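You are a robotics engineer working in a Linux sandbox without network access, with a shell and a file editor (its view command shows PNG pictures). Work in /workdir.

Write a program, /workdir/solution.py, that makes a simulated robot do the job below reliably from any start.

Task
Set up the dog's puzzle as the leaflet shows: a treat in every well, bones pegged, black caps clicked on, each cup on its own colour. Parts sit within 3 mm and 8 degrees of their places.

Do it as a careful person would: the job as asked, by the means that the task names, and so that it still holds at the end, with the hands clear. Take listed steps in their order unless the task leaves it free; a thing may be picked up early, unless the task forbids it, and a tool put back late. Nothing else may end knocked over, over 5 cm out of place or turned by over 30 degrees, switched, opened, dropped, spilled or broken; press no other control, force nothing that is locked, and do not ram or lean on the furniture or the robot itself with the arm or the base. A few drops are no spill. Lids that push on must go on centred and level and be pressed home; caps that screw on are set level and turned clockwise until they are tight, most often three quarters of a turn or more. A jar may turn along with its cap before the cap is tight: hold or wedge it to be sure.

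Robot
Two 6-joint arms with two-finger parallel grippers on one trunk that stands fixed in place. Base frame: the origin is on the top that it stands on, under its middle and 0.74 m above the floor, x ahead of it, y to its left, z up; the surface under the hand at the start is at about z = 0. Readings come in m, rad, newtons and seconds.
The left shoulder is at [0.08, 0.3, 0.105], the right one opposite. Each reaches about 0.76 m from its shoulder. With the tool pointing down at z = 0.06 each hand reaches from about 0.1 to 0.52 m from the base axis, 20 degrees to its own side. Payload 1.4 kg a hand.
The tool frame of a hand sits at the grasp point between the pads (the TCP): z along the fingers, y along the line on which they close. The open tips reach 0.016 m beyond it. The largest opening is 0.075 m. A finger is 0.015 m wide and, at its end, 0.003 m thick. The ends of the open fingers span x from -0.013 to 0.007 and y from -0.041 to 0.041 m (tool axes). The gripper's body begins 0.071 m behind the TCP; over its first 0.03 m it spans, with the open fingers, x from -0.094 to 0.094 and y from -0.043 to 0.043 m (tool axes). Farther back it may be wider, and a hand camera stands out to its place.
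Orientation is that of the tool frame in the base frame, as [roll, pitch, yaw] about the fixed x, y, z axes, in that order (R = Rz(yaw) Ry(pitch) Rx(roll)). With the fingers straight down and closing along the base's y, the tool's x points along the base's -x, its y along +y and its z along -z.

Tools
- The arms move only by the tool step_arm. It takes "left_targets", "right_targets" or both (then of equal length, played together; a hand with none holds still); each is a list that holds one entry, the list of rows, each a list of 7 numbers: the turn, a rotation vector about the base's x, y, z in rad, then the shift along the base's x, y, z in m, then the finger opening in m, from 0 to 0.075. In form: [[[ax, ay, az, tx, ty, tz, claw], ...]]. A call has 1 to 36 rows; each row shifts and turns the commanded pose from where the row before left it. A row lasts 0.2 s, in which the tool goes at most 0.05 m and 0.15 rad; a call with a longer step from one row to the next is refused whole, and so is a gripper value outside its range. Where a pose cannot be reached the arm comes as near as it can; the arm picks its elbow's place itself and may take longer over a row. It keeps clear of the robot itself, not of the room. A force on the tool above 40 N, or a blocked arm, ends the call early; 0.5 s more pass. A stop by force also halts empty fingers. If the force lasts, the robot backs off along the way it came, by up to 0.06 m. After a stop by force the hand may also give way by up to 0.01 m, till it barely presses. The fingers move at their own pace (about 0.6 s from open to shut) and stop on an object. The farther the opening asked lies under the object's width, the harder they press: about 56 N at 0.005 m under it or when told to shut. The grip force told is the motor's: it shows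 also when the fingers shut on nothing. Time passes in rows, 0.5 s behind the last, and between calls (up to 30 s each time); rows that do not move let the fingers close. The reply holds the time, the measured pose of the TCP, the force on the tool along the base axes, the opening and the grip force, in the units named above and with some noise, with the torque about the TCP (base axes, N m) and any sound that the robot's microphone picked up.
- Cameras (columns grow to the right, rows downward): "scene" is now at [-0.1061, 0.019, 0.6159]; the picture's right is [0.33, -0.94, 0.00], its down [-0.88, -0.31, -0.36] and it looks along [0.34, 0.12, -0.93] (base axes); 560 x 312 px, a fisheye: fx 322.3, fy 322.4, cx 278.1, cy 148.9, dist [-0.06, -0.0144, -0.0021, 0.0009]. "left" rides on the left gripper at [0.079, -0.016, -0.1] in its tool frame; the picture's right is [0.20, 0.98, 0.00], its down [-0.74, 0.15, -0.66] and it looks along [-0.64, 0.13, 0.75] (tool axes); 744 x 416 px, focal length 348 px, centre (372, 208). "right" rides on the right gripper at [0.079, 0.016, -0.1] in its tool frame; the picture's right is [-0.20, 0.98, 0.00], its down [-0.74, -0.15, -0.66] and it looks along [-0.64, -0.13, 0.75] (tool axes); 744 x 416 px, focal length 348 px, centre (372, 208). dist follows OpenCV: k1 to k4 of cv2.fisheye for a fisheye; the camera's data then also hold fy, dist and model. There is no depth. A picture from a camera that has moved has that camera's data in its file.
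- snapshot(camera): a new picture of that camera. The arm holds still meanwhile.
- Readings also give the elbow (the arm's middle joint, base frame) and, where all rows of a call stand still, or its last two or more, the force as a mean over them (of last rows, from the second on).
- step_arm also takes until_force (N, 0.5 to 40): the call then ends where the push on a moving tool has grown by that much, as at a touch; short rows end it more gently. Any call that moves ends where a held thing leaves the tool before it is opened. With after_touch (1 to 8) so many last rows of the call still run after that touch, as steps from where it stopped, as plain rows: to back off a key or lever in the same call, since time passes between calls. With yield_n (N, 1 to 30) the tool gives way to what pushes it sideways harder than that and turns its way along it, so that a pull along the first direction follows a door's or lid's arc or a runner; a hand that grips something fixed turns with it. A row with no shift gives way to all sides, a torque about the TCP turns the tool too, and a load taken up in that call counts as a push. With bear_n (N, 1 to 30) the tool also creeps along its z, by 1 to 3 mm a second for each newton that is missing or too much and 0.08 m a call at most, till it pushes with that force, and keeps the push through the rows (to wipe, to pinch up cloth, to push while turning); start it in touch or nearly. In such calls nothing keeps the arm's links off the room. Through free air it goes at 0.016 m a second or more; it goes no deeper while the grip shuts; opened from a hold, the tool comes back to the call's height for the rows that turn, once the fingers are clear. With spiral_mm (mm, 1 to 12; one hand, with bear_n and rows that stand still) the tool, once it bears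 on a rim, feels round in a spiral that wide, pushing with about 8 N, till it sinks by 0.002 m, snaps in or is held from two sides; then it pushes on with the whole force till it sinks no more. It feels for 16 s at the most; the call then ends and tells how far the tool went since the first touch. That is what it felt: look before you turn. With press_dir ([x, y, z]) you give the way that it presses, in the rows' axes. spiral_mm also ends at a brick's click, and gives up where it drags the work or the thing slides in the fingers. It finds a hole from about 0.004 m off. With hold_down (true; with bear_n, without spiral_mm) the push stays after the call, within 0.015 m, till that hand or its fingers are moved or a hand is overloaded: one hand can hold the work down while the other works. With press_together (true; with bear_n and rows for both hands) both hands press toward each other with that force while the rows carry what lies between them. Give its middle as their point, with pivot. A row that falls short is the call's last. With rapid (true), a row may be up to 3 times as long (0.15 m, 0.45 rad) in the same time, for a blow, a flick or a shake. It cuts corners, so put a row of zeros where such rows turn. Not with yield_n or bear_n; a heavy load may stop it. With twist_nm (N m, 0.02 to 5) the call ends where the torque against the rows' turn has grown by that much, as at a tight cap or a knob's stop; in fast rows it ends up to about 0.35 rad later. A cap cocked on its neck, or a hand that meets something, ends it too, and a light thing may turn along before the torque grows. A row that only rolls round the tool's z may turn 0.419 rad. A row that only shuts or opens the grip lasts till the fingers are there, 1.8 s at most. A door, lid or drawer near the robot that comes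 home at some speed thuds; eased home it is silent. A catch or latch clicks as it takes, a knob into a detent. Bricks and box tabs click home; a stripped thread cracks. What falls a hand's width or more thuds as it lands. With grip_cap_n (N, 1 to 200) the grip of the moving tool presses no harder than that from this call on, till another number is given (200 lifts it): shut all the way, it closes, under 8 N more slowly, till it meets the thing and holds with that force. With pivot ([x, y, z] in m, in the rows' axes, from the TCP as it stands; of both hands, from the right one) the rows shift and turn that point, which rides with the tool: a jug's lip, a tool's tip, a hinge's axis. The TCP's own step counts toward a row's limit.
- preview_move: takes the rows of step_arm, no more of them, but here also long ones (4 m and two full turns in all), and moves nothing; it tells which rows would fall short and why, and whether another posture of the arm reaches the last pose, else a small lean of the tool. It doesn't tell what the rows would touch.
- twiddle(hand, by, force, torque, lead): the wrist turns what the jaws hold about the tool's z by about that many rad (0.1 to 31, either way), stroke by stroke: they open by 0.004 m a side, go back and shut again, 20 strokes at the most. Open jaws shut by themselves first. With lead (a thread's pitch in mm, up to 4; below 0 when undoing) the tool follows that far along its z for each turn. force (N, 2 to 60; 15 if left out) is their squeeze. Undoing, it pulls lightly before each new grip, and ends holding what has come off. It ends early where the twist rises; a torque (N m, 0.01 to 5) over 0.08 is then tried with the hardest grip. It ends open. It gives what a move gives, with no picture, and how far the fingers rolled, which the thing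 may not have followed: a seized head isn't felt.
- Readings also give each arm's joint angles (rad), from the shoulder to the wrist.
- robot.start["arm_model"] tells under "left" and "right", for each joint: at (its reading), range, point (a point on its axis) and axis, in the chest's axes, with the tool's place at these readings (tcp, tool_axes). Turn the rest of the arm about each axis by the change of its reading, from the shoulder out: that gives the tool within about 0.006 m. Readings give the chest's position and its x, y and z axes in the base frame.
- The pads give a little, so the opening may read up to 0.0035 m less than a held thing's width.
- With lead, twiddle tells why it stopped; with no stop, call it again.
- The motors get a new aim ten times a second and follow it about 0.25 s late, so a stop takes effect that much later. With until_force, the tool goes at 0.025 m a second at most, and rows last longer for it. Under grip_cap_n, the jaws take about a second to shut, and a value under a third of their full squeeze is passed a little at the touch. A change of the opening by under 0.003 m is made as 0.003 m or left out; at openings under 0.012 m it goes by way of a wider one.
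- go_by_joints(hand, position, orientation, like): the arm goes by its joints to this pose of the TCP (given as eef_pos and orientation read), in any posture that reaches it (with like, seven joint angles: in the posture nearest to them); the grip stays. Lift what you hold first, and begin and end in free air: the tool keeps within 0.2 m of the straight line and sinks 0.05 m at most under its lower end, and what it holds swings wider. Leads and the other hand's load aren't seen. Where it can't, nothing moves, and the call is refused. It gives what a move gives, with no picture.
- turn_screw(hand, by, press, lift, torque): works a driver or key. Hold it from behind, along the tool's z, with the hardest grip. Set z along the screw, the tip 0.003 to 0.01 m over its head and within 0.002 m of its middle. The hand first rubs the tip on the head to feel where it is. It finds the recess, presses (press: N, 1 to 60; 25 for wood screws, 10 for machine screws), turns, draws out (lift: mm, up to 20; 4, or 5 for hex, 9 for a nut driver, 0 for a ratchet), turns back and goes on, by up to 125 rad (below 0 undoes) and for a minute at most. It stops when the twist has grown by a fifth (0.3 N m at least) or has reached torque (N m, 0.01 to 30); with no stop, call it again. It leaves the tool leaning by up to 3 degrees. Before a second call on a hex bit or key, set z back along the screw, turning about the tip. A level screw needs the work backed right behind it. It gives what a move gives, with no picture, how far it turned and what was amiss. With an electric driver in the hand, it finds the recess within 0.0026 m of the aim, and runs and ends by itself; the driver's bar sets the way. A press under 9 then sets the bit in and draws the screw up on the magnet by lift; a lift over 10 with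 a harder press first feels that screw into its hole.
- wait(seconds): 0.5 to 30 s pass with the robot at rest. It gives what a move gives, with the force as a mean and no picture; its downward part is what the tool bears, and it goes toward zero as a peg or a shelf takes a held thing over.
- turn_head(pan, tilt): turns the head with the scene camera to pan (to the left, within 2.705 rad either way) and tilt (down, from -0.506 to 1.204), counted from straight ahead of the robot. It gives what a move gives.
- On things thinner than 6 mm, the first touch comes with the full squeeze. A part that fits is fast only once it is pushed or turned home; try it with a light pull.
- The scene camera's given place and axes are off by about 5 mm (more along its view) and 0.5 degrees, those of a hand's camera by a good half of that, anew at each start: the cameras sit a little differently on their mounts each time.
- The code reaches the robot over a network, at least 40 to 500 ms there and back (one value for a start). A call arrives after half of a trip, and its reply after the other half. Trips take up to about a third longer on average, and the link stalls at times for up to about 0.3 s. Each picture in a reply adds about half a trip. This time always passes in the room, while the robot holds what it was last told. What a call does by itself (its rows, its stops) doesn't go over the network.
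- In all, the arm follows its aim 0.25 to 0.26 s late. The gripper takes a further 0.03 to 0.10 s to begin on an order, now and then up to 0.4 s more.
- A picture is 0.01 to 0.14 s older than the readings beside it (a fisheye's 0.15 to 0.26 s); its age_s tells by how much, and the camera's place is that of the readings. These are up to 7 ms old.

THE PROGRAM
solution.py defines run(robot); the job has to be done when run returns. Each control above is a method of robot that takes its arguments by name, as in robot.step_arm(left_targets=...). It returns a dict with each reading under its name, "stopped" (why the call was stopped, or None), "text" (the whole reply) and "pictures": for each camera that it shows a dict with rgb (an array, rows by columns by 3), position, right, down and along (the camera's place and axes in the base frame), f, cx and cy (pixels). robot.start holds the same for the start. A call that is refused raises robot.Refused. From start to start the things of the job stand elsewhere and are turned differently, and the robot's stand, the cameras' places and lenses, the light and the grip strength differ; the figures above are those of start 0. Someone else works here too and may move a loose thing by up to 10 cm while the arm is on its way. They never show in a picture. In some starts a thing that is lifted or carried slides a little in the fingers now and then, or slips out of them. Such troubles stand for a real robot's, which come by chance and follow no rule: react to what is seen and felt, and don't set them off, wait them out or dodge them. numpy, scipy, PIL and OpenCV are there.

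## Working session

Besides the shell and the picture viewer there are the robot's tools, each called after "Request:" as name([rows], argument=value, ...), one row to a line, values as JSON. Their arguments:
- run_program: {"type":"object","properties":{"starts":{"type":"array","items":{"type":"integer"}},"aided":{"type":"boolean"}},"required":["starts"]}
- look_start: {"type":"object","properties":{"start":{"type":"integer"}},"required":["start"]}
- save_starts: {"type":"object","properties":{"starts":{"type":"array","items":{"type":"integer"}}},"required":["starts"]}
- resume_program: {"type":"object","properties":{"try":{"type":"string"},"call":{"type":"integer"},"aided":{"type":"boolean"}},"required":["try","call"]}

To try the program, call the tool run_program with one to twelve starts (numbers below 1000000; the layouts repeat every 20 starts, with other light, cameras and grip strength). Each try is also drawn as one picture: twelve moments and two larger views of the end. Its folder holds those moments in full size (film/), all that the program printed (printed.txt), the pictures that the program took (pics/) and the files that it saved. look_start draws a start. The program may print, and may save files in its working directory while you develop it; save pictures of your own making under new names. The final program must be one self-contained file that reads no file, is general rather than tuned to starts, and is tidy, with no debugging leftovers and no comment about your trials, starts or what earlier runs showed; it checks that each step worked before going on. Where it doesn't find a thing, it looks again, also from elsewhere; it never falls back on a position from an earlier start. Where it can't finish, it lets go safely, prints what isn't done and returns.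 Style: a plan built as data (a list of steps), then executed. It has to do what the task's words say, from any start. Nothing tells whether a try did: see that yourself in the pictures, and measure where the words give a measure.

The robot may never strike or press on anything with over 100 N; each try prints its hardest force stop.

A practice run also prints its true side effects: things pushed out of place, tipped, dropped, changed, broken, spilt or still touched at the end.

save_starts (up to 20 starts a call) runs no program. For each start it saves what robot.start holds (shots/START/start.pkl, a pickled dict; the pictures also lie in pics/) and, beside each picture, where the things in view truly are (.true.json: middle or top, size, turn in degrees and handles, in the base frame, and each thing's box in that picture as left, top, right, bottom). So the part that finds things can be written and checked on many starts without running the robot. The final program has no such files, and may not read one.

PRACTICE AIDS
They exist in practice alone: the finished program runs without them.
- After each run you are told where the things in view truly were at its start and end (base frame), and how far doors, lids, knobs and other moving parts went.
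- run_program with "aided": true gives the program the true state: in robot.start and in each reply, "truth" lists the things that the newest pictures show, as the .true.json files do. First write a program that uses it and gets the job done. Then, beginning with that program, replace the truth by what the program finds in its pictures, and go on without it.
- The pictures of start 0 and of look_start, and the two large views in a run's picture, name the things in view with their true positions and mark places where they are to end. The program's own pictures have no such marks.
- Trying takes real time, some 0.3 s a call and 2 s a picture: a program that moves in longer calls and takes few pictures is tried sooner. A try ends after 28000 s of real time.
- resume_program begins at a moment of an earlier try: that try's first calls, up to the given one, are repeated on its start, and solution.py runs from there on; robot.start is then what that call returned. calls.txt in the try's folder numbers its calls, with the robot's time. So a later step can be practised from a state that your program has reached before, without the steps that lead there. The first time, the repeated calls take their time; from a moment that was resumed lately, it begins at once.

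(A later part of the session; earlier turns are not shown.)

```bash
cd /workdir; sed -n 331,640p src/g_job.py
```

```text
    # Handling parts

    def inspect(self, arm, part):
        """Updates a part from a close look; where that leaves doubt, from a second one."""
        for second in (False, True):
            view = arm.look()
            found = measure(view, part, 0.006 + 1.5 * part.doubt, self.table, self.board)
            keep('inspect', view, [found, part], self)  #D
            log('  seen', found.kind.name, '%.2f' % found.score, found.pose[0] * 1000, 'tilt %d' % np.degrees(found.tilt), 'moved', (found.pose[0] - part.pose[0]) * 1000)  #D
            if found.score > self.SURE:
                part.pose, part.score, part.doubt = found.pose, 1.0, 0.002
                return
            self.in_vain.append((view.pose[0], part.pose[0]))
            if second or found.score < self.SURE / 2:
                self.refuted.append(part)
                self.loose.remove(part)
                raise Trouble(f"the {part.kind.name} is not where it was seen")
            arm = self.face(part.pose[0])

    def approach(self, part, choose):
        """Looks at a part till the hand is just over the grasp of the move that is then chosen. Gives that move, or None."""
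        move = choose()
        if move and move.arm not in self.calibrated:
            self.use(move.arm)
            move = choose()
        for _ in range(5):
            if move:
                arm = move.arm
                self.use(arm)
                arm.opening = min(move.width + FINGER_PLAY + 2 * part.doubt, FULL_GAP)
                self.travel(arm, backed_off(move.take, RISE))
            else:
                arm = self.face(part.pose[0])
            self.inspect(arm, part)
            move = choose()
            if move is None:
                return None
            miss = difference(backed_off(move.take, RISE), move.arm.pose)
            if norm(miss[:3]) < 0.02 and norm(miss[3:]) < 0.35:
                return move
        raise Trouble(f"the looks at the {part.kind.name} don't agree")

    def make_room(self, part, step):
        """Moves aside a neighbour that keeps the hands from a part."""
        neighbours = [other for other in self.loose if other.firm and not overlap(part, other) and norm(other.pose[0] - part.pose[0]) < 0.2]
        for other in sorted(neighbours, key=lambda other: norm(other.pose[0] - part.pose[0]))[:5]:
            move = self.choose_move(part, step, other) and self.approach(other, lambda: self.move_aside(other, part))
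            if move:
                self.take(move, other)
                self.set_down(move)
                return
        self.stuck.append(part)
        raise Trouble(f"no arm can move the {part.kind.name}")

    def take(self, move, part):
        """Grips a part, lifts it and sees how it sits in the fingers."""
        arm, self.move = move.arm, move
        log('  take', arm.hand, 'grasp', move.grasp, 'cost %.2f' % move.cost, 'q', arm.q)  #D
        arm.opening = move.width + FINGER_PLAY
        arm.slide(backed_off(move.take, 0.025))
        arm.settle(move.take, within=0.0015)
        position, axes = chain(inverse(arm.pose), move.source.pose)
        self.loose.remove(part)
        arm.set_fingers(0.0, rows=5, grip_cap_n=part.kind.squeeze)
        log('  grip gap %.1f' % (arm.gap * 1000), 'in hand', position * 1000, arm.reply[arm.hand + '_finger_force'])  #D
        if not move.width - 0.005 < arm.gap < move.width + 0.003:
            raise Trouble(f"the fingers missed the {part.kind.name}")
        planned = chain(inverse(move.take), move.source.pose)[1]
        arm.held = Part(part.kind, (position * [1, 0, 1], about_y(turn_of(axes @ planned.T)[1]) @ planned))
        arm.rise(RISE)
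        self.look_at_held(arm, arm.look())

    def release(self, arm, rise=RISE, width=0.0):
        arm.held = None
        arm.set_fingers(max(arm.gap, width) + FINGER_PLAY)
        arm.rise(rise)

    def look_at_held(self, arm, view):
        """Measures how the part sits in the fingers."""
        found = measure_held(view, arm.calibration.mount, arm.held)
        keep('held', view, [Part(found.kind, chain(arm.pose, found.pose)), Part(found.kind, chain(arm.pose, arm.held.pose))], self)  #D
        d = difference(found.pose, arm.held.pose); log('  held %.2f' % found.score, d[:3] * 1000, np.degrees(d[3:]))  #D
        if found.score > 0.25:
            arm.held = found

    def tool_for(self, arm, pose):
        """The tool pose that gives the held part a pose; a round part keeps its spin."""
        axes = arm.pose[1] @ arm.held.pose[1]
        axes = swing(axes[:, 2], pose[1][:, 2]) @ axes if arm.held.kind.round else pose[1]
        return chain((pose[0], axes), inverse(arm.held.pose))

    def set_down(self, move):
        """Leaves the held part at a stopover; higher than planned if it has slid down in the fingers."""
        arm, kind = move.arm, move.arm.held.kind
        self.travel(arm, shifted(move.leave, Z * RISE))
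        self.look_at_held(arm, arm.look())
        lowest = carry(chain(move.leave, arm.held.pose), kind.shape.corners)[:, 2].min()
        tool = shifted(move.leave, Z * max(move.goal.floor - lowest, -0.001))
        arm.slide(shifted(tool, Z * 0.015))
        arm.settle(tool, within=0.0015)
        part = Part(kind, move.goal.rest, 1.0, 0.005)
        self.loose.append(part)
        self.release(arm)
        return part

    def board_in(self, view, covered=None):
        """The board as a hand camera's view shows it, but for what a part covers."""
        view = self.without_parts(view)
        if covered:
            view.hide(carry(covered.pose, covered.kind.shape.corners), margin=4)
        fit = fit_board(view, self.outline, self.board, spread(0.003, 0.003, 0.0015, 0.006, 0.006, 0.015), 16)
        d = difference(fit.pose, self.board); log('  board %.2f %d' % (fit.score, fit.count), d[:3] * 1000, np.degrees(d[3:]))  #D
        keep('board', view, [(self.outline, fit.pose)], self)  #D
        if fit.score < 0.3:
            raise Trouble("the board is not where it was seen")
        return fit.pose

    def seated_in(self, view, step, board):
        """The fit of a part that should be on its seat."""
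        shape, seat, view = step.kind.shape, self.seat(step, board), self.without_parts(view, step)

        def outline(eye):
            samples = shape(eye)
            return samples[samples[:, 2] > shape.low[2] + step.sunk - 1e-4]

        if step.kind.round:
            shifts, scores = search_shifts(view, outline, seat, 24)
            start = view.on_plane(view.project(seat[0]) + shifts[scores.argmax()], seat[0][2]), seat[1]
        else:
            start = max(((seat[0], about_z(yaw) @ seat[1]) for yaw in np.arange(-0.36, 0.37, 0.03)),
                        key=lambda pose: search_shifts(view, outline, pose, 2)[1].max())
        fit = fit_outline([view], outline, start, spread(0.002, 0.002, 0.001, 0.01, 0.01, 0.1), (8, 5, 3, 2, 2))
        d = difference(fit.pose, seat); log('  seated', step.name, '%.2f %d' % (fit.score, fit.count), d[:3] * 1000, np.degrees(d[3:]))  #D
        keep('after', view, [Part(step.kind, fit.pose)], self)  #D
        return fit

    def line_up(self, arm, step):
        """Brings the held part just over its seat. Gives the tool's pose there, and the seat's offset from a turned bone."""
        for look in range(3 if step.push else 1):
            view = arm.look()
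            board = self.board_in(view, Part(step.kind, chain(arm.pose, arm.held.pose)))
            if step.kind in CUPS.values():
                view.hide_line(carry(board, step.seat * [1, 1, 0] + RING_RADIUS * level(np.arange(48) * np.pi / 24)))
            self.look_at_held(arm, view)
            view.hide(carry(chain(arm.pose, arm.held.pose), step.kind.shape.corners), margin=3)
            seat = wanted = self.seat(step, board)
            if step.bone:
                bone = self.seated_in(view, step.bone, board)
                if bone.score < 0.25:
                    raise Trouble(f"{step.bone.name} is not in its place")
                seat = carry(bone.pose, step.seat - step.bone.seat), board[1]
                wanted = bone.pose[0] + board[1] @ (step.seat - step.bone.seat), board[1]
            tool, tip = self.tool_for(arm, seat), carry(arm.held.pose, -Z * step.kind.half)
            miss = norm((carry(tool, tip) - carry(arm.pose, tip))[:2])
            log('  miss %.1f' % (miss * 1000))  #D
            if look and miss < 0.001:
                break
            arm.settle(shifted(tool, Z * (step.entry + 0.003)), tip, within=0.0007 if step.push else 0.0012)
        return tool, (wanted[0] - seat[0]) * [1, 1, 0]

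    def insert(self, arm, step, tool, offset):
        """Takes the held part down to its seat. Tells whether it got there."""
        def short():
            return (arm.pose[0] - tool[0])[2] - step.fall

        def bear(force, *more, **options):
            log('   short', difference(arm.pose, tool)[:3] * 1000)  #D
            arm.bear(force, min(int(max(short(), 0.008) / 0.002) + 3, 36), *more, **options)
            log('   then ', difference(arm.pose, tool)[:3] * 1000)  #D

        if not step.push:
            arm.slide(shifted(tool, Z * step.fall), pace=0.003)
            return short() < 0.003
        arm.heard = ""
        bear(min(step.push, 4.0))
        if short() > max(step.entry - 0.004, 0.0045):
            if step.kind in CUPS.values():
                return False
            bear(8.0, spiral_mm=4)
            if short() > step.entry - 0.005:
                return False
        if short() > 0.004 and norm(offset) > 0.001:
            bear(3.0, offset + 0.003 * unit(offset))
        if step.kind is CAP:
            for force in (step.push, step.push + 8.0):
                if "snap" not in arm.heard and short() > -0.006 and norm((arm.pose[0] - tool[0])[:2]) < 0.005:
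                    bear(force)
            bear(1.0)
            step.snapped = "snap" in arm.heard
            return step.snapped
        if short() > 0.0035:
            bear(step.push + 3.0)
        return short() < 0.0035 and norm((arm.pose[0] - tool[0] - offset)[:2]) < 0.006

    def check(self, arm, step):
        """Whether the hand's camera shows the step's part on its seat."""
        view = arm.look()
        if step.kind is TREAT:
            board = self.board_in(view)
            for post in POSTS:
                view.hide(carry(board, post + turned((6, 0), (6, 37)).reshape(-1, 3)), margin=1)
            keep('after', view, [Part(TREAT, self.seat(step, board))], self)  #D
            return well_is_filled(view, self.seat(step, board), board[0][2] + step.seat[2] + step.entry - TREAT.half)
        board = self.board_in(view, Part(step.kind, self.seat(step)))
        fit = self.seated_in(view, step, board)
        miss = difference(fit.pose, self.seat(step, board))
        least, play = (0.4, 0.0027) if step.kind in CUPS.values() else (0.25, 0.004)
        return fit.score > least and norm(miss[:2]) < play and abs(miss[2]) < 0.0035 and (step.kind.round or abs(miss[5]) < 0.25)

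    def put(self, move, step):
        arm = move.arm
        self.travel(arm, shifted(move.leave, Z * move.goal.rise))
        for _ in range(4):
            tool, offset = self.line_up(arm, step)
            if self.insert(arm, step, tool, offset):
                break
            arm.rise(tool[0][2] + step.entry + HOVER - arm.pose[0][2])
        else:
            raise Trouble(f"the {step.kind.name} doesn't go in")
        self.release(arm, 0.02)
        step.done = self.check(arm, step)
        arm.rise(0.02)
        if not step.done:
            raise Trouble(f"the {step.kind.name} is not on its seat")

    # Going through the plan

    def carry_out(self, step):
        keep('step', step, None, self)  #D
        if self.move and self.move.goal.step is step and step.kind is not CAP or step.snapped:
            step.done = self.check(self.face(self.seat(step)[0]), step)
            if step.done:
                return
        part = self.choose_part(step)
        for _ in range(6):
            move = self.approach(part, lambda: self.choose_move(part, step))
            if move is None:
                self.make_room(part, step)
                continue
            self.take(move, part)
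            if move.goal.step:
                return self.put(move, step)
            part = self.set_down(move)
        raise Trouble(f"the {step.kind.name} doesn't come to lie handily")

    def let_go(self):
        """Frees the hands; a part that is still held is set down at a free spot."""
        for arm in self.arms:
            if arm.opening == 0 and (arm.held is None or arm.gap < self.move.width - 0.006):
                self.release(arm, 0.03, self.move.width)
            if arm.adrift:
                arm.rise(0.03)
            if arm.held:
                grasp, part = self.move.grasp, Part(arm.held.kind, chain(arm.pose, arm.held.pose))
                stops = sorted(self.stopovers(part, self.room()), key=lambda stop: stop[0].costs(arm)[grasp] + stop[2])
                moves = (Move(arm, grasp, self.move.source, leave) for leave, _, _ in stops)
                move = next((move for move in moves if move.leave is not None), None)
                if move is None:
                    raise Trouble(f"there is no free spot for the {part.kind.name}")
                self.set_down(move)

    def lower_and_let_go(self):
        """The last resort for a part that found no free spot: down till it touches, and open."""
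        for arm in self.arms:
            if arm.held:
                arm.bear(2.0, 36)
                self.release(arm)

    def attempt(self, step=None):
        """Carries out a step, or just gets its bearings; looks and tries again where that goes wrong."""
        for _ in range(self.ATTEMPTS):
            try:
                if self.stale:
                    self.let_go()
                    self.survey(thorough=self.table is None)
                if step:
                    self.carry_out(step)
                else:
                    self.search(KIT)
                return True
            except (Trouble, self.robot.Refused) as trouble:
                print(f"{step.name if step else 'survey'}: {trouble}")
                self.stale = True
                self.troubles = getattr(self, 'troubles', 0) + 1  #D
                if self.troubles > MOST_TROUBLES: return False  #D
        return False

    def run(self):
        if self.attempt():
            all(self.attempt(step) for step in self.plan if not step.done)
        left = [step.name for step in self.plan if not step.done]
        if left or not self.plan:
            print("Not done:", ", ".join(left) or "everything")
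        for tidy_up in (self.let_go, self.let_go, self.lower_and_let_go, *(partial(self.park, arm) for arm in self.arms)):
            try:
                tidy_up()
            except (Trouble, self.robot.Refused) as trouble:
                print(f"While clearing the hands: {trouble}")


def run(robot):
    Job(robot).run()
```

```bash
cd /workdir; cat src/d_survey.py
```

```text
# ------------------------------------------------------------------------------ looking around

CELL = 0.002
MAP_X, MAP_Y = np.arange(0.66, -0.07, -CELL), np.arange(0.9, -0.9, -CELL)
MAP = np.stack([*np.meshgrid(MAP_X, MAP_Y, indexing="ij"), np.zeros((len(MAP_X), len(MAP_Y)))], -1)
BALL = unit(np.array([p for p in product((-1, 0, 1), repeat=3) if any(p)], float))


def map_point(column, row, height=0.0):
    return np.array([MAP_X[0] - CELL * row, MAP_Y[0] - CELL * column, height])


def map_cell(point):
    """The row and the column of a point."""
    return tuple(np.clip(np.round(([MAP_X[0], MAP_Y[0]] - point[:2]) / CELL).astype(int), 0, np.array(MAP.shape[:2]) - 1))


def disc(cells):
    return cv2.getStructuringElement(cv2.MORPH_ELLIPSE, (cells, cells))


def smooth(image, metres):
    return cv2.GaussianBlur(image, (0, 0), metres / CELL)


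def opened(mask, cells):
    return cv2.morphologyEx(np.uint8(mask), cv2.MORPH_OPEN, disc(cells)) > 0


def grown(mask, cells):
    return cv2.dilate(np.uint8(mask), disc(cells)) > 0


def blobs(mask):
    """The connected parts of a mask as arrays of (column, row), the largest first."""
    _, labels = cv2.connectedComponents(np.uint8(mask))
    rows, columns = np.nonzero(labels)
    order = np.argsort(labels[rows, columns], kind="stable")
    cuts = np.flatnonzero(np.diff(labels[rows, columns][order])) + 1
    parts = np.split(np.stack([columns, rows], 1)[order], cuts)
    return sorted((part for part in parts if len(part)), key=len, reverse=True)


def from_above(view, height):
    """The picture laid out on a level plane, and which cells of that map the view shows."""
    pixels = view.project(MAP + Z * height)
    ahead = (MAP + Z * height - view.pose[0]) @ view.pose[1][:, 2] > 0.02
    return sample(view.rgb, pixels), view.shows(pixels, border=1) & ahead


def hide_arm(view, hand, q):
    pose, points, _ = links(hand, q)
    base, shoulder, elbow, wrist, palm, _ = points
    bend = elbow + 0.06 * unit(np.cross(np.cross(wrist - elbow, shoulder - elbow), -(wrist - elbow)))
    for a, b in [(base * [1, 1, 0], shoulder), (shoulder, elbow), (elbow, bend), (bend, wrist), (wrist, palm),
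                 (palm, carry(pose, [-0.044, 0, -0.09]))]:
        for part in np.linspace(0, 0.75, 4):
            view.hide(np.vstack([a + (b - a) * t + 0.05 * BALL for t in (part, part + 0.25)]))
    view.hide(carry(pose, list(product((-0.1, 0.11), (-0.055, 0.055), (-0.13, -0.06)))))
    view.hide(carry(pose, [*product((-0.06, 0.02), (-0.07, 0.07), [-0.06]), *product((-0.02, 0.02), (-0.055, 0.055), [0.03])]))


def level_pose(pose, height):
    return np.append(pose[0][:2], height), about_z(heading(pose[1][:, 0]))


def turned_in_view(view, pose, shift, roll=0.0):
    """The pose at which a thing shows shifted by some pixels, and rolled about the line of sight."""
    sight = pose[0] - view.pose[0]
    target = view.on_plane(view.project(pose[0]) + shift, pose[0][2]) - view.pose[0]
    rotation = swing(sight, target) @ turn(roll * unit(sight))
    return view.pose[0] + rotation @ sight, rotation @ pose[1]


def find_board(view):
    """The board's rough pose and the colours of its rings, or None."""
    rgb, seen = from_above(view, BOARD_TOP)
    blue = blobs(opened(seen & (likeness(to_hsv(rgb), "blue") > 0.5), 3))
    if not blue or len(blue[0]) * CELL**2 < 1.5 * BOARD_HALF.prod():
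        return None
    corners = np.array([map_point(*c, BOARD_TOP) for c in cv2.boxPoints(cv2.minAreaRect(np.float32(blue[0])))])
    short = min(corners[1] - corners[0], corners[2] - corners[1], key=norm)
    annulus = np.vstack([r * level(np.arange(16) * np.pi / 8) for r in (0.017, 0.022)])
    options = []
    for yaw in (heading(short), heading(-short)):
        pose = corners.mean(0), about_z(yaw)
        hsv = sample(view.hsv, view.project(carry(pose, np.array(RINGS)[:, None] + annulus)))
        match = np.array([likeness(hsv, colour).mean(1) for colour in CUP_COLOURS])
        order = max(permutations(range(4)), key=lambda p: match[p, range(4)].sum())
        options.append((match[order, range(4)].sum(), pose, [CUP_COLOURS[i] for i in order]))
    return max(options, key=lambda option: option[0])[1:]


def fit_board(view, outline, pose, information, span, rolls=(0.0,)):
    """Fits the board, which may show up to span pixels off."""
    options = []
    for roll in rolls:
        shifts, scores = search_shifts(view, outline, turned_in_view(view, pose, 0, roll), span, max(2.0, span / 24))
        options.append((scores.max(), turned_in_view(view, pose, shifts[scores.argmax()], roll)))
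    start = max(options, key=lambda option: option[0])[1]
    reaches = (12, 8, 5, 3, 2, 2) if view.fisheye is None else (4, 3, 2, 2)
    return fit_outline([view], outline, start, information, reaches, prior=pose)


def filled(cells):
    """The mask of the hull of some map cells."""
    return cv2.fillConvexPoly(np.zeros(MAP.shape[:2], np.uint8), cv2.convexHull(np.int32(cells)), 1) > 0


def within(box, points, margin=0.0):
    """Which points lie over a box (pose, half sizes)."""
    return (np.abs(carry(inverse(box[0]), points))[..., :2] < box[1][:2] + margin).all(-1)


def board_box(board):
    return shifted(board, -Z * BOARD_TOP / 2), np.append(BOARD_HALF, BOARD_TOP / 2)


class Table:
    """What stays on the table: the mat, the leaflet and other clutter, read from head camera views."""
    CLUTTER_HEIGHT, LEAFLET_LEAN = 0.1, 0.38
    MAT_SLACK = 0.003       # a fingertip may graze the mat's edge

    def __init__(self, views, board):
        rgb, seen = from_above(views[0], MAT_TOP / 2)
        for view in views[1:]:
            other, also = from_above(view, MAT_TOP / 2)
            rgb, seen = np.where(seen[..., None], rgb, other), seen | also
        hsv = to_hsv(smooth(rgb, 0.002))
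        wood, grey, white = (seen & (likeness(hsv, colour) > 0.5) for colour in ("wood", "mat", "white"))
        self.top = filled(np.vstack([b for b in blobs(opened(wood, 9)) if len(b) > 6000]))
        trunk = TRUNK.distances(MAP.reshape(-1, 3) + Z * 0.03, floor=-1)
        self.trunk = trunk.reshape(seen.shape) < 0.007
        self.mat = self.fit_mat(grown(opened(grey, 7), 5) & grown(opened(wood, 5), 5) & ~grown(self.trunk, 15), board)
        logs = np.log(smooth(rgb, 0.002) + 12)
        grain = np.abs(logs - smooth(logs, 0.008))
        tint = np.abs((logs - smooth(logs, 0.008)) @ [1, -1, 0])
        odd = (np.abs((hsv[..., 0] - np.median(hsv[wood, 0]) + 180) % 360 - 180) > 7.5) | (hsv[..., 1] < 0.16)
        odd |= (grain[..., 1] > 0.13) | (smooth(tint, 0.003) > 0.035)
        odd &= seen & ~within(self.mat, MAP, 0.004) & ~grown(self.trunk, 15)
        free = views[0].seen_from(views[0].pose)
        for kind, pose, score in spot_large_parts(free, self.top, self.mat, CUPS.values(), False):
            if score > (0.6 if kind.shape.colour == "yellow" else 0.45):
                free.hide(carry(pose, kind.shape.corners), margin=2)
        odd &= from_above(free, MAT_TOP / 2)[1] | ~from_above(views[0], MAT_TOP / 2)[1]
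        self.boxes = [(self.mat[0], self.mat[1] - [self.MAT_SLACK, self.MAT_SLACK, 0])]
        self.columns, self.clutter = [], np.zeros_like(seen)
        for cells in blobs(binary_fill_holes(opened(smooth(np.float32(odd), 0.007) > 0.5, 19))):
            if len(cells) * CELL**2 > 0.005:
                mask = np.zeros_like(seen)
                mask[cells[:, 1], cells[:, 0]] = True
                self.clutter |= mask
                paper = MAP[opened(mask & white & odd & within(self.mat, MAP * Y + X * self.mat[0][0][0]), 3)] + Z * MAT_TOP / 2
                if len(paper) < len(cells) / 2 or not self.add_leaflet(paper, views[0].pose[0]):
                    self.add_heap(mask)

    @staticmethod
    def fit_mat(border, board):
        """The rectangle round the board whose sides pass through most of the border cells."""
        local, options = carry(inverse(board), MAP[border]), []
        for yaw in np.arange(-0.3, 0.3, 0.004):
            sides, votes = [], 0
            for axis, sign in product((0, 1), (-1, 1)):
                counts, bounds = np.histogram(sign * local @ about_z(yaw)[:, axis], np.arange(BOARD_HALF[axis], 0.55, CELL))
                counts = np.convolve(counts, [1, 2, 2, 2, 1], "same")
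                sides.append(sign * (bounds[counts.argmax()] + CELL / 2))
                votes += counts.max()
            options.append((votes, yaw, np.reshape(sides, (2, 2))))
        _, yaw, sides = max(options, key=lambda option: option[0])
        axes = board[1] @ about_z(yaw)
        return (board[0] * [1, 1, 0] + axes[:, :2] @ sides.mean(1), axes), np.append(np.ptp(sides, axis=1) / 2, MAT_TOP)

    def add_leaflet(self, points, eye):
        """Takes a wide white patch behind the mat for the leaflet, which leans back. Tells whether it did."""
        near = np.percentile(carry(inverse(self.mat[0]), points)[:, 0], 1)
        foot = chain(self.mat[0], (X * near, about_y(self.LEAFLET_LEAN)))
        points, eye = carry(inverse(foot), points), carry(inverse(foot), eye)
        across = (eye + (points - eye) * eye[0] / (eye[0] - points[:, :1]))[:, 1]
        left, right = np.percentile(across, [0.3, 99.7])
        if near < 0.1 or right - left < 0.2:
            return False
        half = np.array([0.08, (right - left) / 2 + 0.004, 0.3])
        self.boxes.append(((carry(foot, [half[0] - 0.003, (left + right) / 2, 0.9 * half[2]]), foot[1]), half))
        return True

    def add_heap(self, mask):
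        """Something of unknown shape, taken to be highest in its middle. Its fringe may be just shadow."""
        depth = cv2.distanceTransform(np.uint8(mask), cv2.DIST_L2, 3)[::8, ::8] * CELL
        for point, inward in zip(MAP[::8, ::8][depth > 0.005], depth[depth > 0.005]):
            self.columns.append([*point[:2], 0.011, min(0.025 + 2.2 * inward, self.CLUTTER_HEIGHT), inward > 0.025])

    def heights(self, point, board, margin=0.0):
        """The heights of the surfaces that may lie under a point known to within the margin."""
        found = []
        for box, height in ((board_box(board), BOARD_TOP), (self.mat, MAT_TOP)):
            if within(box, point, margin):
                found.append(height)
            if within(box, point, -margin):
                return found
        return found + [0.0]


def standing_out(channel, size, radius, spare=1):
    """By how much each spot of a map exceeds its surroundings all round, but for some spare directions."""
    steps = np.round(level(np.arange(12) * np.pi / 6)[:, :2] * radius / CELL).astype(int)
    around = np.array([np.roll(blurred, step, (0, 1)) for blurred in [smooth(channel, 0.003)] for step in steps])
    return np.maximum(smooth(channel, size) - np.sort(around, axis=0)[-1 - spare], 0)


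def spot_small_parts(view, allowed):
    """Treats by their red core or pale body, caps as dark spots, pegs as orange ones: (kind, point, score)."""
    rgb, seen = from_above(view, 0.024)
    red, green, blue = np.log(np.moveaxis(rgb, -1, 0) + 12)
    middle, wide = to_hsv(smooth(rgb, 0.003)), to_hsv(smooth(rgb, 0.006))
    pale = np.minimum(green, green - 2 * (0.4 - red + blue))
    core = standing_out(red - green, 0.002, 0.01) * likeness(wide, "warm")
    body = standing_out(pale, 0.005, 0.023) * likeness(wide, "warm")
    orange = standing_out(red - (green + blue) / 2, 0.005, 0.022, 2) * likeness(middle, "orange")
    evidence = {TREAT: core / 0.2 + body / 0.5 - np.maximum(orange - 0.3, 0) * 8,
                CAP: standing_out(-np.maximum.reduce([red, green, blue]), 0.005, 0.025) * likeness(middle, "black") / 0.5,
                PEG: orange / 0.45}
    for kind, score in evidence.items():
        peaks = (score >= cv2.dilate(score, disc(15))) & (score > 0.12) & allowed & ~grown(~seen, 7)
        for row, column in np.argwhere(peaks):
            yield kind, map_point(column, row, 0.024), np.tanh(score[row, column])


def attitudes(kind, fallen):
    """Ways in which a part may rest on a level surface."""
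    if not kind.round:
        return [about_z(a) @ about_y(flip) for a in np.arange(24) * np.pi / 12 for flip in (0, np.pi)[:1 + fallen]]
    sides = [lying(kind, a) for a in np.arange(6 if kind.reversible else 12) * np.pi / 6]
    return [np.eye(3)] + (sides + [about_y(np.pi)][kind.reversible:] if fallen else [])


def seeds(cells, area):
    """The middle of a patch and, if it is larger than one part, points spread over it."""
    found = [cells.mean(0)]
    for _ in range(min(int(1.5 * len(cells) * CELL**2 / area), 8) if len(cells) * CELL**2 > area else 0):
        far = cells[norm(cells[:, None] - np.array(found)).min(1).argmax()]
        found.append(cells[norm(cells - far) * CELL < 0.8 * np.sqrt(area)].mean(0))
    return [map_point(*seed, MAT_TOP) for seed in found]


def spot_large_parts(view, allowed, mat, kinds, fallen):
    """Cups and bones, by their outline at patches of their colour: (kind, pose, score)."""
    rgb, seen = from_above(view, 0.024)
    hsv = to_hsv(rgb)
    on_mat = hsv[within(mat, MAP) & seen, 2]
    pale = min(1.4 * np.median(on_mat), 0.85) if len(on_mat) > 1000 else 0.55
    for kind in kinds:
        coloured = (likeness(hsv, kind.shape.colour) > 0.5) & (hsv[..., 2] > pale * (kind is BONE))
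        for cells in blobs(opened(allowed & seen & coloured, 9))[:5]:
            for centre in seeds(cells, 0.007 if kind is BONE else 0.0035):
                span, options = norm(view.project(centre + 0.026 * X) - view.project(centre)), []
                for axes in attitudes(kind, fallen):
                    pose = resting(kind, centre, axes)
                    shifts, scores = search_shifts(view, kind.shape, pose, span, span / 8)
                    position = view.on_plane(view.project(pose[0]) + shifts[scores.argmax()], pose[0][2])
                    options.append((kind, (position, axes), scores.max()))
                for _, pose, _ in sorted(options, key=lambda option: -option[2])[:3]:
                    pose = fit_outline([view], kind.shape, pose, spread(0.01, 0.01, 0.001, 0.01, 0.01, 0.2), (4, 3, 2)).pose
                    options.append((kind, pose, search_shifts(view, kind.shape, pose, 0)[1][0]))
                yield max(options, key=lambda option: option[2])


def overlap(a, b):
    """Whether two parts are too near each other to be both there."""
    return norm((a.pose[0] - b.pose[0])[:2]) < 0.4 * (a.kind.width + b.kind.width) + 0.024 * (a.kind is b.kind is BONE)


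def spot_parts(view, kinds, table, board, seated, untouched):
    """Everything in a view that may be a loose part. Once parts have been handled, they may have fallen anywhere."""
    allowed = ~grown(~table.top, 25) & ~table.trunk & grown(~table.clutter, 19)
    if untouched:
        allowed &= ~within(board_box(board), MAP, -0.004)
    found = [(kind, (point - Z * 0.004, np.eye(3)), score) for kind, point, score in spot_small_parts(view, allowed) if kind in kinds]
    found += spot_large_parts(view, allowed & ~table.clutter, table.mat,
                              [kind for kind in (BONE, *CUPS.values()) if kind in kinds], not untouched)
    fringe, parts = grown(table.clutter, 9), []
    for kind, pose, score in sorted(found, key=lambda spot: -spot[2]):
        pixel = view.project(pose[0])
        ground = max(table.heights(pose[0], board)[0], MAT_TOP * within(table.mat, pose[0], 0.015))
        part = Part(kind, (view.on_plane(pixel, resting(kind, Z * ground, pose[1])[0][2]), pose[1]), score)
        if ground == BOARD_TOP and kind in (TREAT, CAP) or fringe[map_cell(view.on_plane(pixel, MAT_TOP / 2))] and kind not in CUPS.values():
            part.score *= 0.4
        is_ring = kind not in (TREAT, PEG) and norm(carry(board, RINGS) - view.on_plane(pixel, BOARD_TOP)).min() < RING_RADIUS
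        if not is_ring and not any(overlap(part, other) for other in parts if other.kind is kind):
            parts.append(part)
    free = view.seen_from(view.pose)
    for part in seated:
        free.hide(carry(part.pose, part.kind.shape.corners), margin=1)
    parts = [part for part in parts if free.shows(view.project(part.pose[0]), border=1)]
    for kind in (*CUPS.values(), PEG, BONE, TREAT, CAP):
        missing = KIT[kind] - sum(part.kind is kind for part in seated)
        for part in sorted((part for part in parts if part.kind is kind), key=lambda part: -part.score):
            if not free.shows(view.project(part.pose[0]), border=1):
                part.score *= 0.3
            elif missing <= 0:
                part.score = 0.4 + (part.score - 0.4) * (0.1 if part.score > 0.4 else 1)
            elif part.score > 0.45:
                missing -= 1
                free.hide(carry(part.pose, kind.shape.corners), margin=1)
    return [part for part in parts if part.score > 0.15]


# --------------------------------------------------------------------------------- looking closely

def in_sight(view, points):
    """Which points a hand camera sees well enough to make out a part."""
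    return view.shows(view.project(points), border=25) & (norm(points - view.pose[0]) < 0.35)


def refined(view, kind, pose, loose=0.0):
    """Fits a resting part; a loose one may lie higher or lower, and lean more."""
    lean = 0.03 + 0.3 * loose
    prior = spread(0.01, 0.01, 0.001 + 0.004 * loose, lean, lean, 0.2)
    fit = fit_outline([view], kind.shape, pose, prior, (5, 3, 2, 2))
    part = Part(kind, (fit.pose[0], axes_along(fit.pose[1][:, 2]) if kind.round else fit.pose[1]))
    shown = fit.count / len(kind.shape(carry(inverse(fit.pose), view.pose[0])))
    part.score = fit.score * min(1, shown / 0.7)
    if kind in (TREAT, CAP):
        part.score += face_evidence(view, part) * min(1, part.score / 0.3)
    return part


def face_evidence(view, part):
    """What the colour of a treat or a cap, and the end of it that shows, add to the score of its fit.

    That end is evenly lit, and has a dark core or bore unless it is a cap's top.
    """
    def colour(pixels):
        return to_hsv(np.median(sample(view.rgb, pixels[None])[0], 0))

    around, middle = level(np.arange(24) * np.pi / 12), view.project(part.pose[0])
    size = 0.011 * view.focal[0] / norm(part.pose[0] - view.pose[0])
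    body, ground = (np.vstack([middle + around[:, :2] * size * scale for scale in scales]) for scales in ([0.7], [1.7, 2.2]))
    wood = likeness(sample(view.hsv, ground[None])[0], "wood") > 0.5
    body, ground = colour(body), colour(ground[wood] if part.kind is TREAT and wood.mean() > 0.15 else ground)
    own = COLOUR_INDEX["black" if part.kind is CAP else "biscuit"]
    facing = unit(carry(inverse(part.pose), view.pose[0]))[2]
    rings = view.project(carry(part.pose, np.array([0.0025, 0.0055, 0.0078])[:, None, None] * around + Z * np.sign(facing) * part.kind.half))
    shade = np.log(sample(view.rgb, rings)[..., 1] + 6)
    shows = np.clip((abs(facing) - 0.15) / 0.25, 0, 1)
    end = np.clip((np.median(shade[2]) - np.median(shade[0]) - 0.25) / 0.2, -1, 1)
    if part.kind is TREAT:
        return 0.3 * (stands_out(body, ground, own, 1.0) - 0.8) + 0.15 * shows * end
    if facing > 0:
        end = np.clip((0.3 - np.ptp(np.percentile(shade, [8, 92]))) / 0.15, -1, 1)
    else:
        end = min(end, 4 * stands_out(colour(rings[2]), ground, own, 1.0) - 2.5)
    return 0.3 * (stands_out(body, ground, own, 1.0) - 1) + 0.13 * (shows * end + 0.7 * shows - 0.9)


def measure(view, guess, span, table, board):
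    """The best fit of a part that lies within span of the guess, in any way in which it may rest."""
    kind, centre = guess.kind, guess.pose[0]
    pixel, reach = view.project(centre), span * view.focal[0] / norm(centre - view.pose[0])

    def placed(axes, ground):
        height = resting(kind, Z * ground, axes)[0][2]
        shifts, scores = search_shifts(view, kind.shape, (view.on_plane(pixel, height), axes), reach, max(2.0, reach / 14))
        return scores.max(), (view.on_plane(pixel + shifts[scores.argmax()], height), axes)

    def fitted(pose, loose):
        part = refined(view, kind, pose, loose)
        lowest = carry(part.pose, kind.shape.corners)[:, 2].min()
        afloat = min(abs(lowest - height) for height in table.heights(part.pose[0], board, 0.005 + kind.width * loose))
        part.score -= 0.08 * loose + 0.15 * (afloat > 0.004)
        if guess.doubt < 0.006 and not kind.reversible:
            part.score += 0.03 * part.pose[1][:, 2] @ guess.pose[1][:, 2]
        return part

    def best_of(ways, count, loose):
        options = sorted((placed(axes, ground) for axes, ground in ways), key=lambda option: -option[0])
        return [fitted(pose, loose) for _, pose in options[:count]]

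    grounds = table.heights(centre, board, span + kind.width / 2)
    parts = best_of(product(attitudes(kind, True), grounds), 9, 0.0)
    if guess.doubt < 0.004:
        parts += best_of([(guess.pose[1], carry(guess.pose, kind.shape.corners)[:, 2].min())], 1, float(guess.tilt > 0.1))
    if len(grounds) > 1 or grounds[0] == BOARD_TOP:
        base = np.eye(3) if kind.round else max(parts, key=lambda part: part.score).pose[1]
        leaning = [turn(level(a) * lean) @ base for a in np.arange(8) * np.pi / 4 for lean in ((0.25, 0.45, 0.65) if kind.round else (0.12, 0.25))]
        parts += best_of(product(leaning, grounds), 9, 1.0)
    log('   options', *['%.2f t%d z%d' % (p.score, np.degrees(p.tilt), p.pose[0][2] * 1000) for p in parts])  #D
    return max(parts, key=lambda part: part.score)


def well_is_filled(view, seat, rim):
    """Whether a well shows the warm colour of a treat's top, which may lie in deep shade."""
    points = carry(seat, np.vstack([r * level(np.arange(16) * np.pi / 8) for r in (0.002, 0.004, 0.006, 0.008)]) + Z * TREAT.half)
    rays = view.pose[0] - points
    mouth = points + rays * (rim - points[:, 2:]) / rays[:, 2:]
    pixels = view.project(points[norm((mouth - seat[0])[:, :2]) < WELL_RADIUS - 0.002])
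    pixels = pixels[view.shows(pixels)]
    if len(pixels) < 8:
        return False
    red, _, blue = sample(view.rgb, pixels).T + 6
    log('   well', len(pixels), np.percentile(red / blue, [10, 25, 50, 90]).round(2).tolist(), int(red.mean()))  #D
    return np.percentile(red / blue, 25) > 1.3


def measure_held(view, mount, part):
    """The fit of a held part in the tool's frame. It is taken to have slid or swung only where that fits clearly better."""
    def slid(pitch):
        pose = part.pose[0], about_y(pitch) @ part.pose[1]
        shifts, scores = search_shifts(view, part.kind.shape, pose, 30)
        best = (scores * (1 - norm(shifts) / 150)).argmax()
        return scores[best] * (1 - 0.2 * abs(pitch)), shifted(pose, view.pose[1][:, :2] @ shifts[best] * metres)

    def fitted(pose):
        return fit_outline([view], part.kind.shape, pose, spread(0.002, 0.0005, 0.0015, 0.04, 0.1, 0.06), (6, 4, 3, 2, 2),
                           prior=(part.pose[0], pose[1]))

    view, metres = view.seen_from(mount), norm(part.pose[0] - mount[0]) / view.focal[0]
    near, far = fitted(part.pose), fitted(max(map(slid, (-0.5, -0.25, 0, 0.25, 0.5)), key=lambda option: option[0])[1])
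    fit = far if far.score > near.score + 0.08 else near
    return Part(part.kind, fit.pose, fit.score)
```

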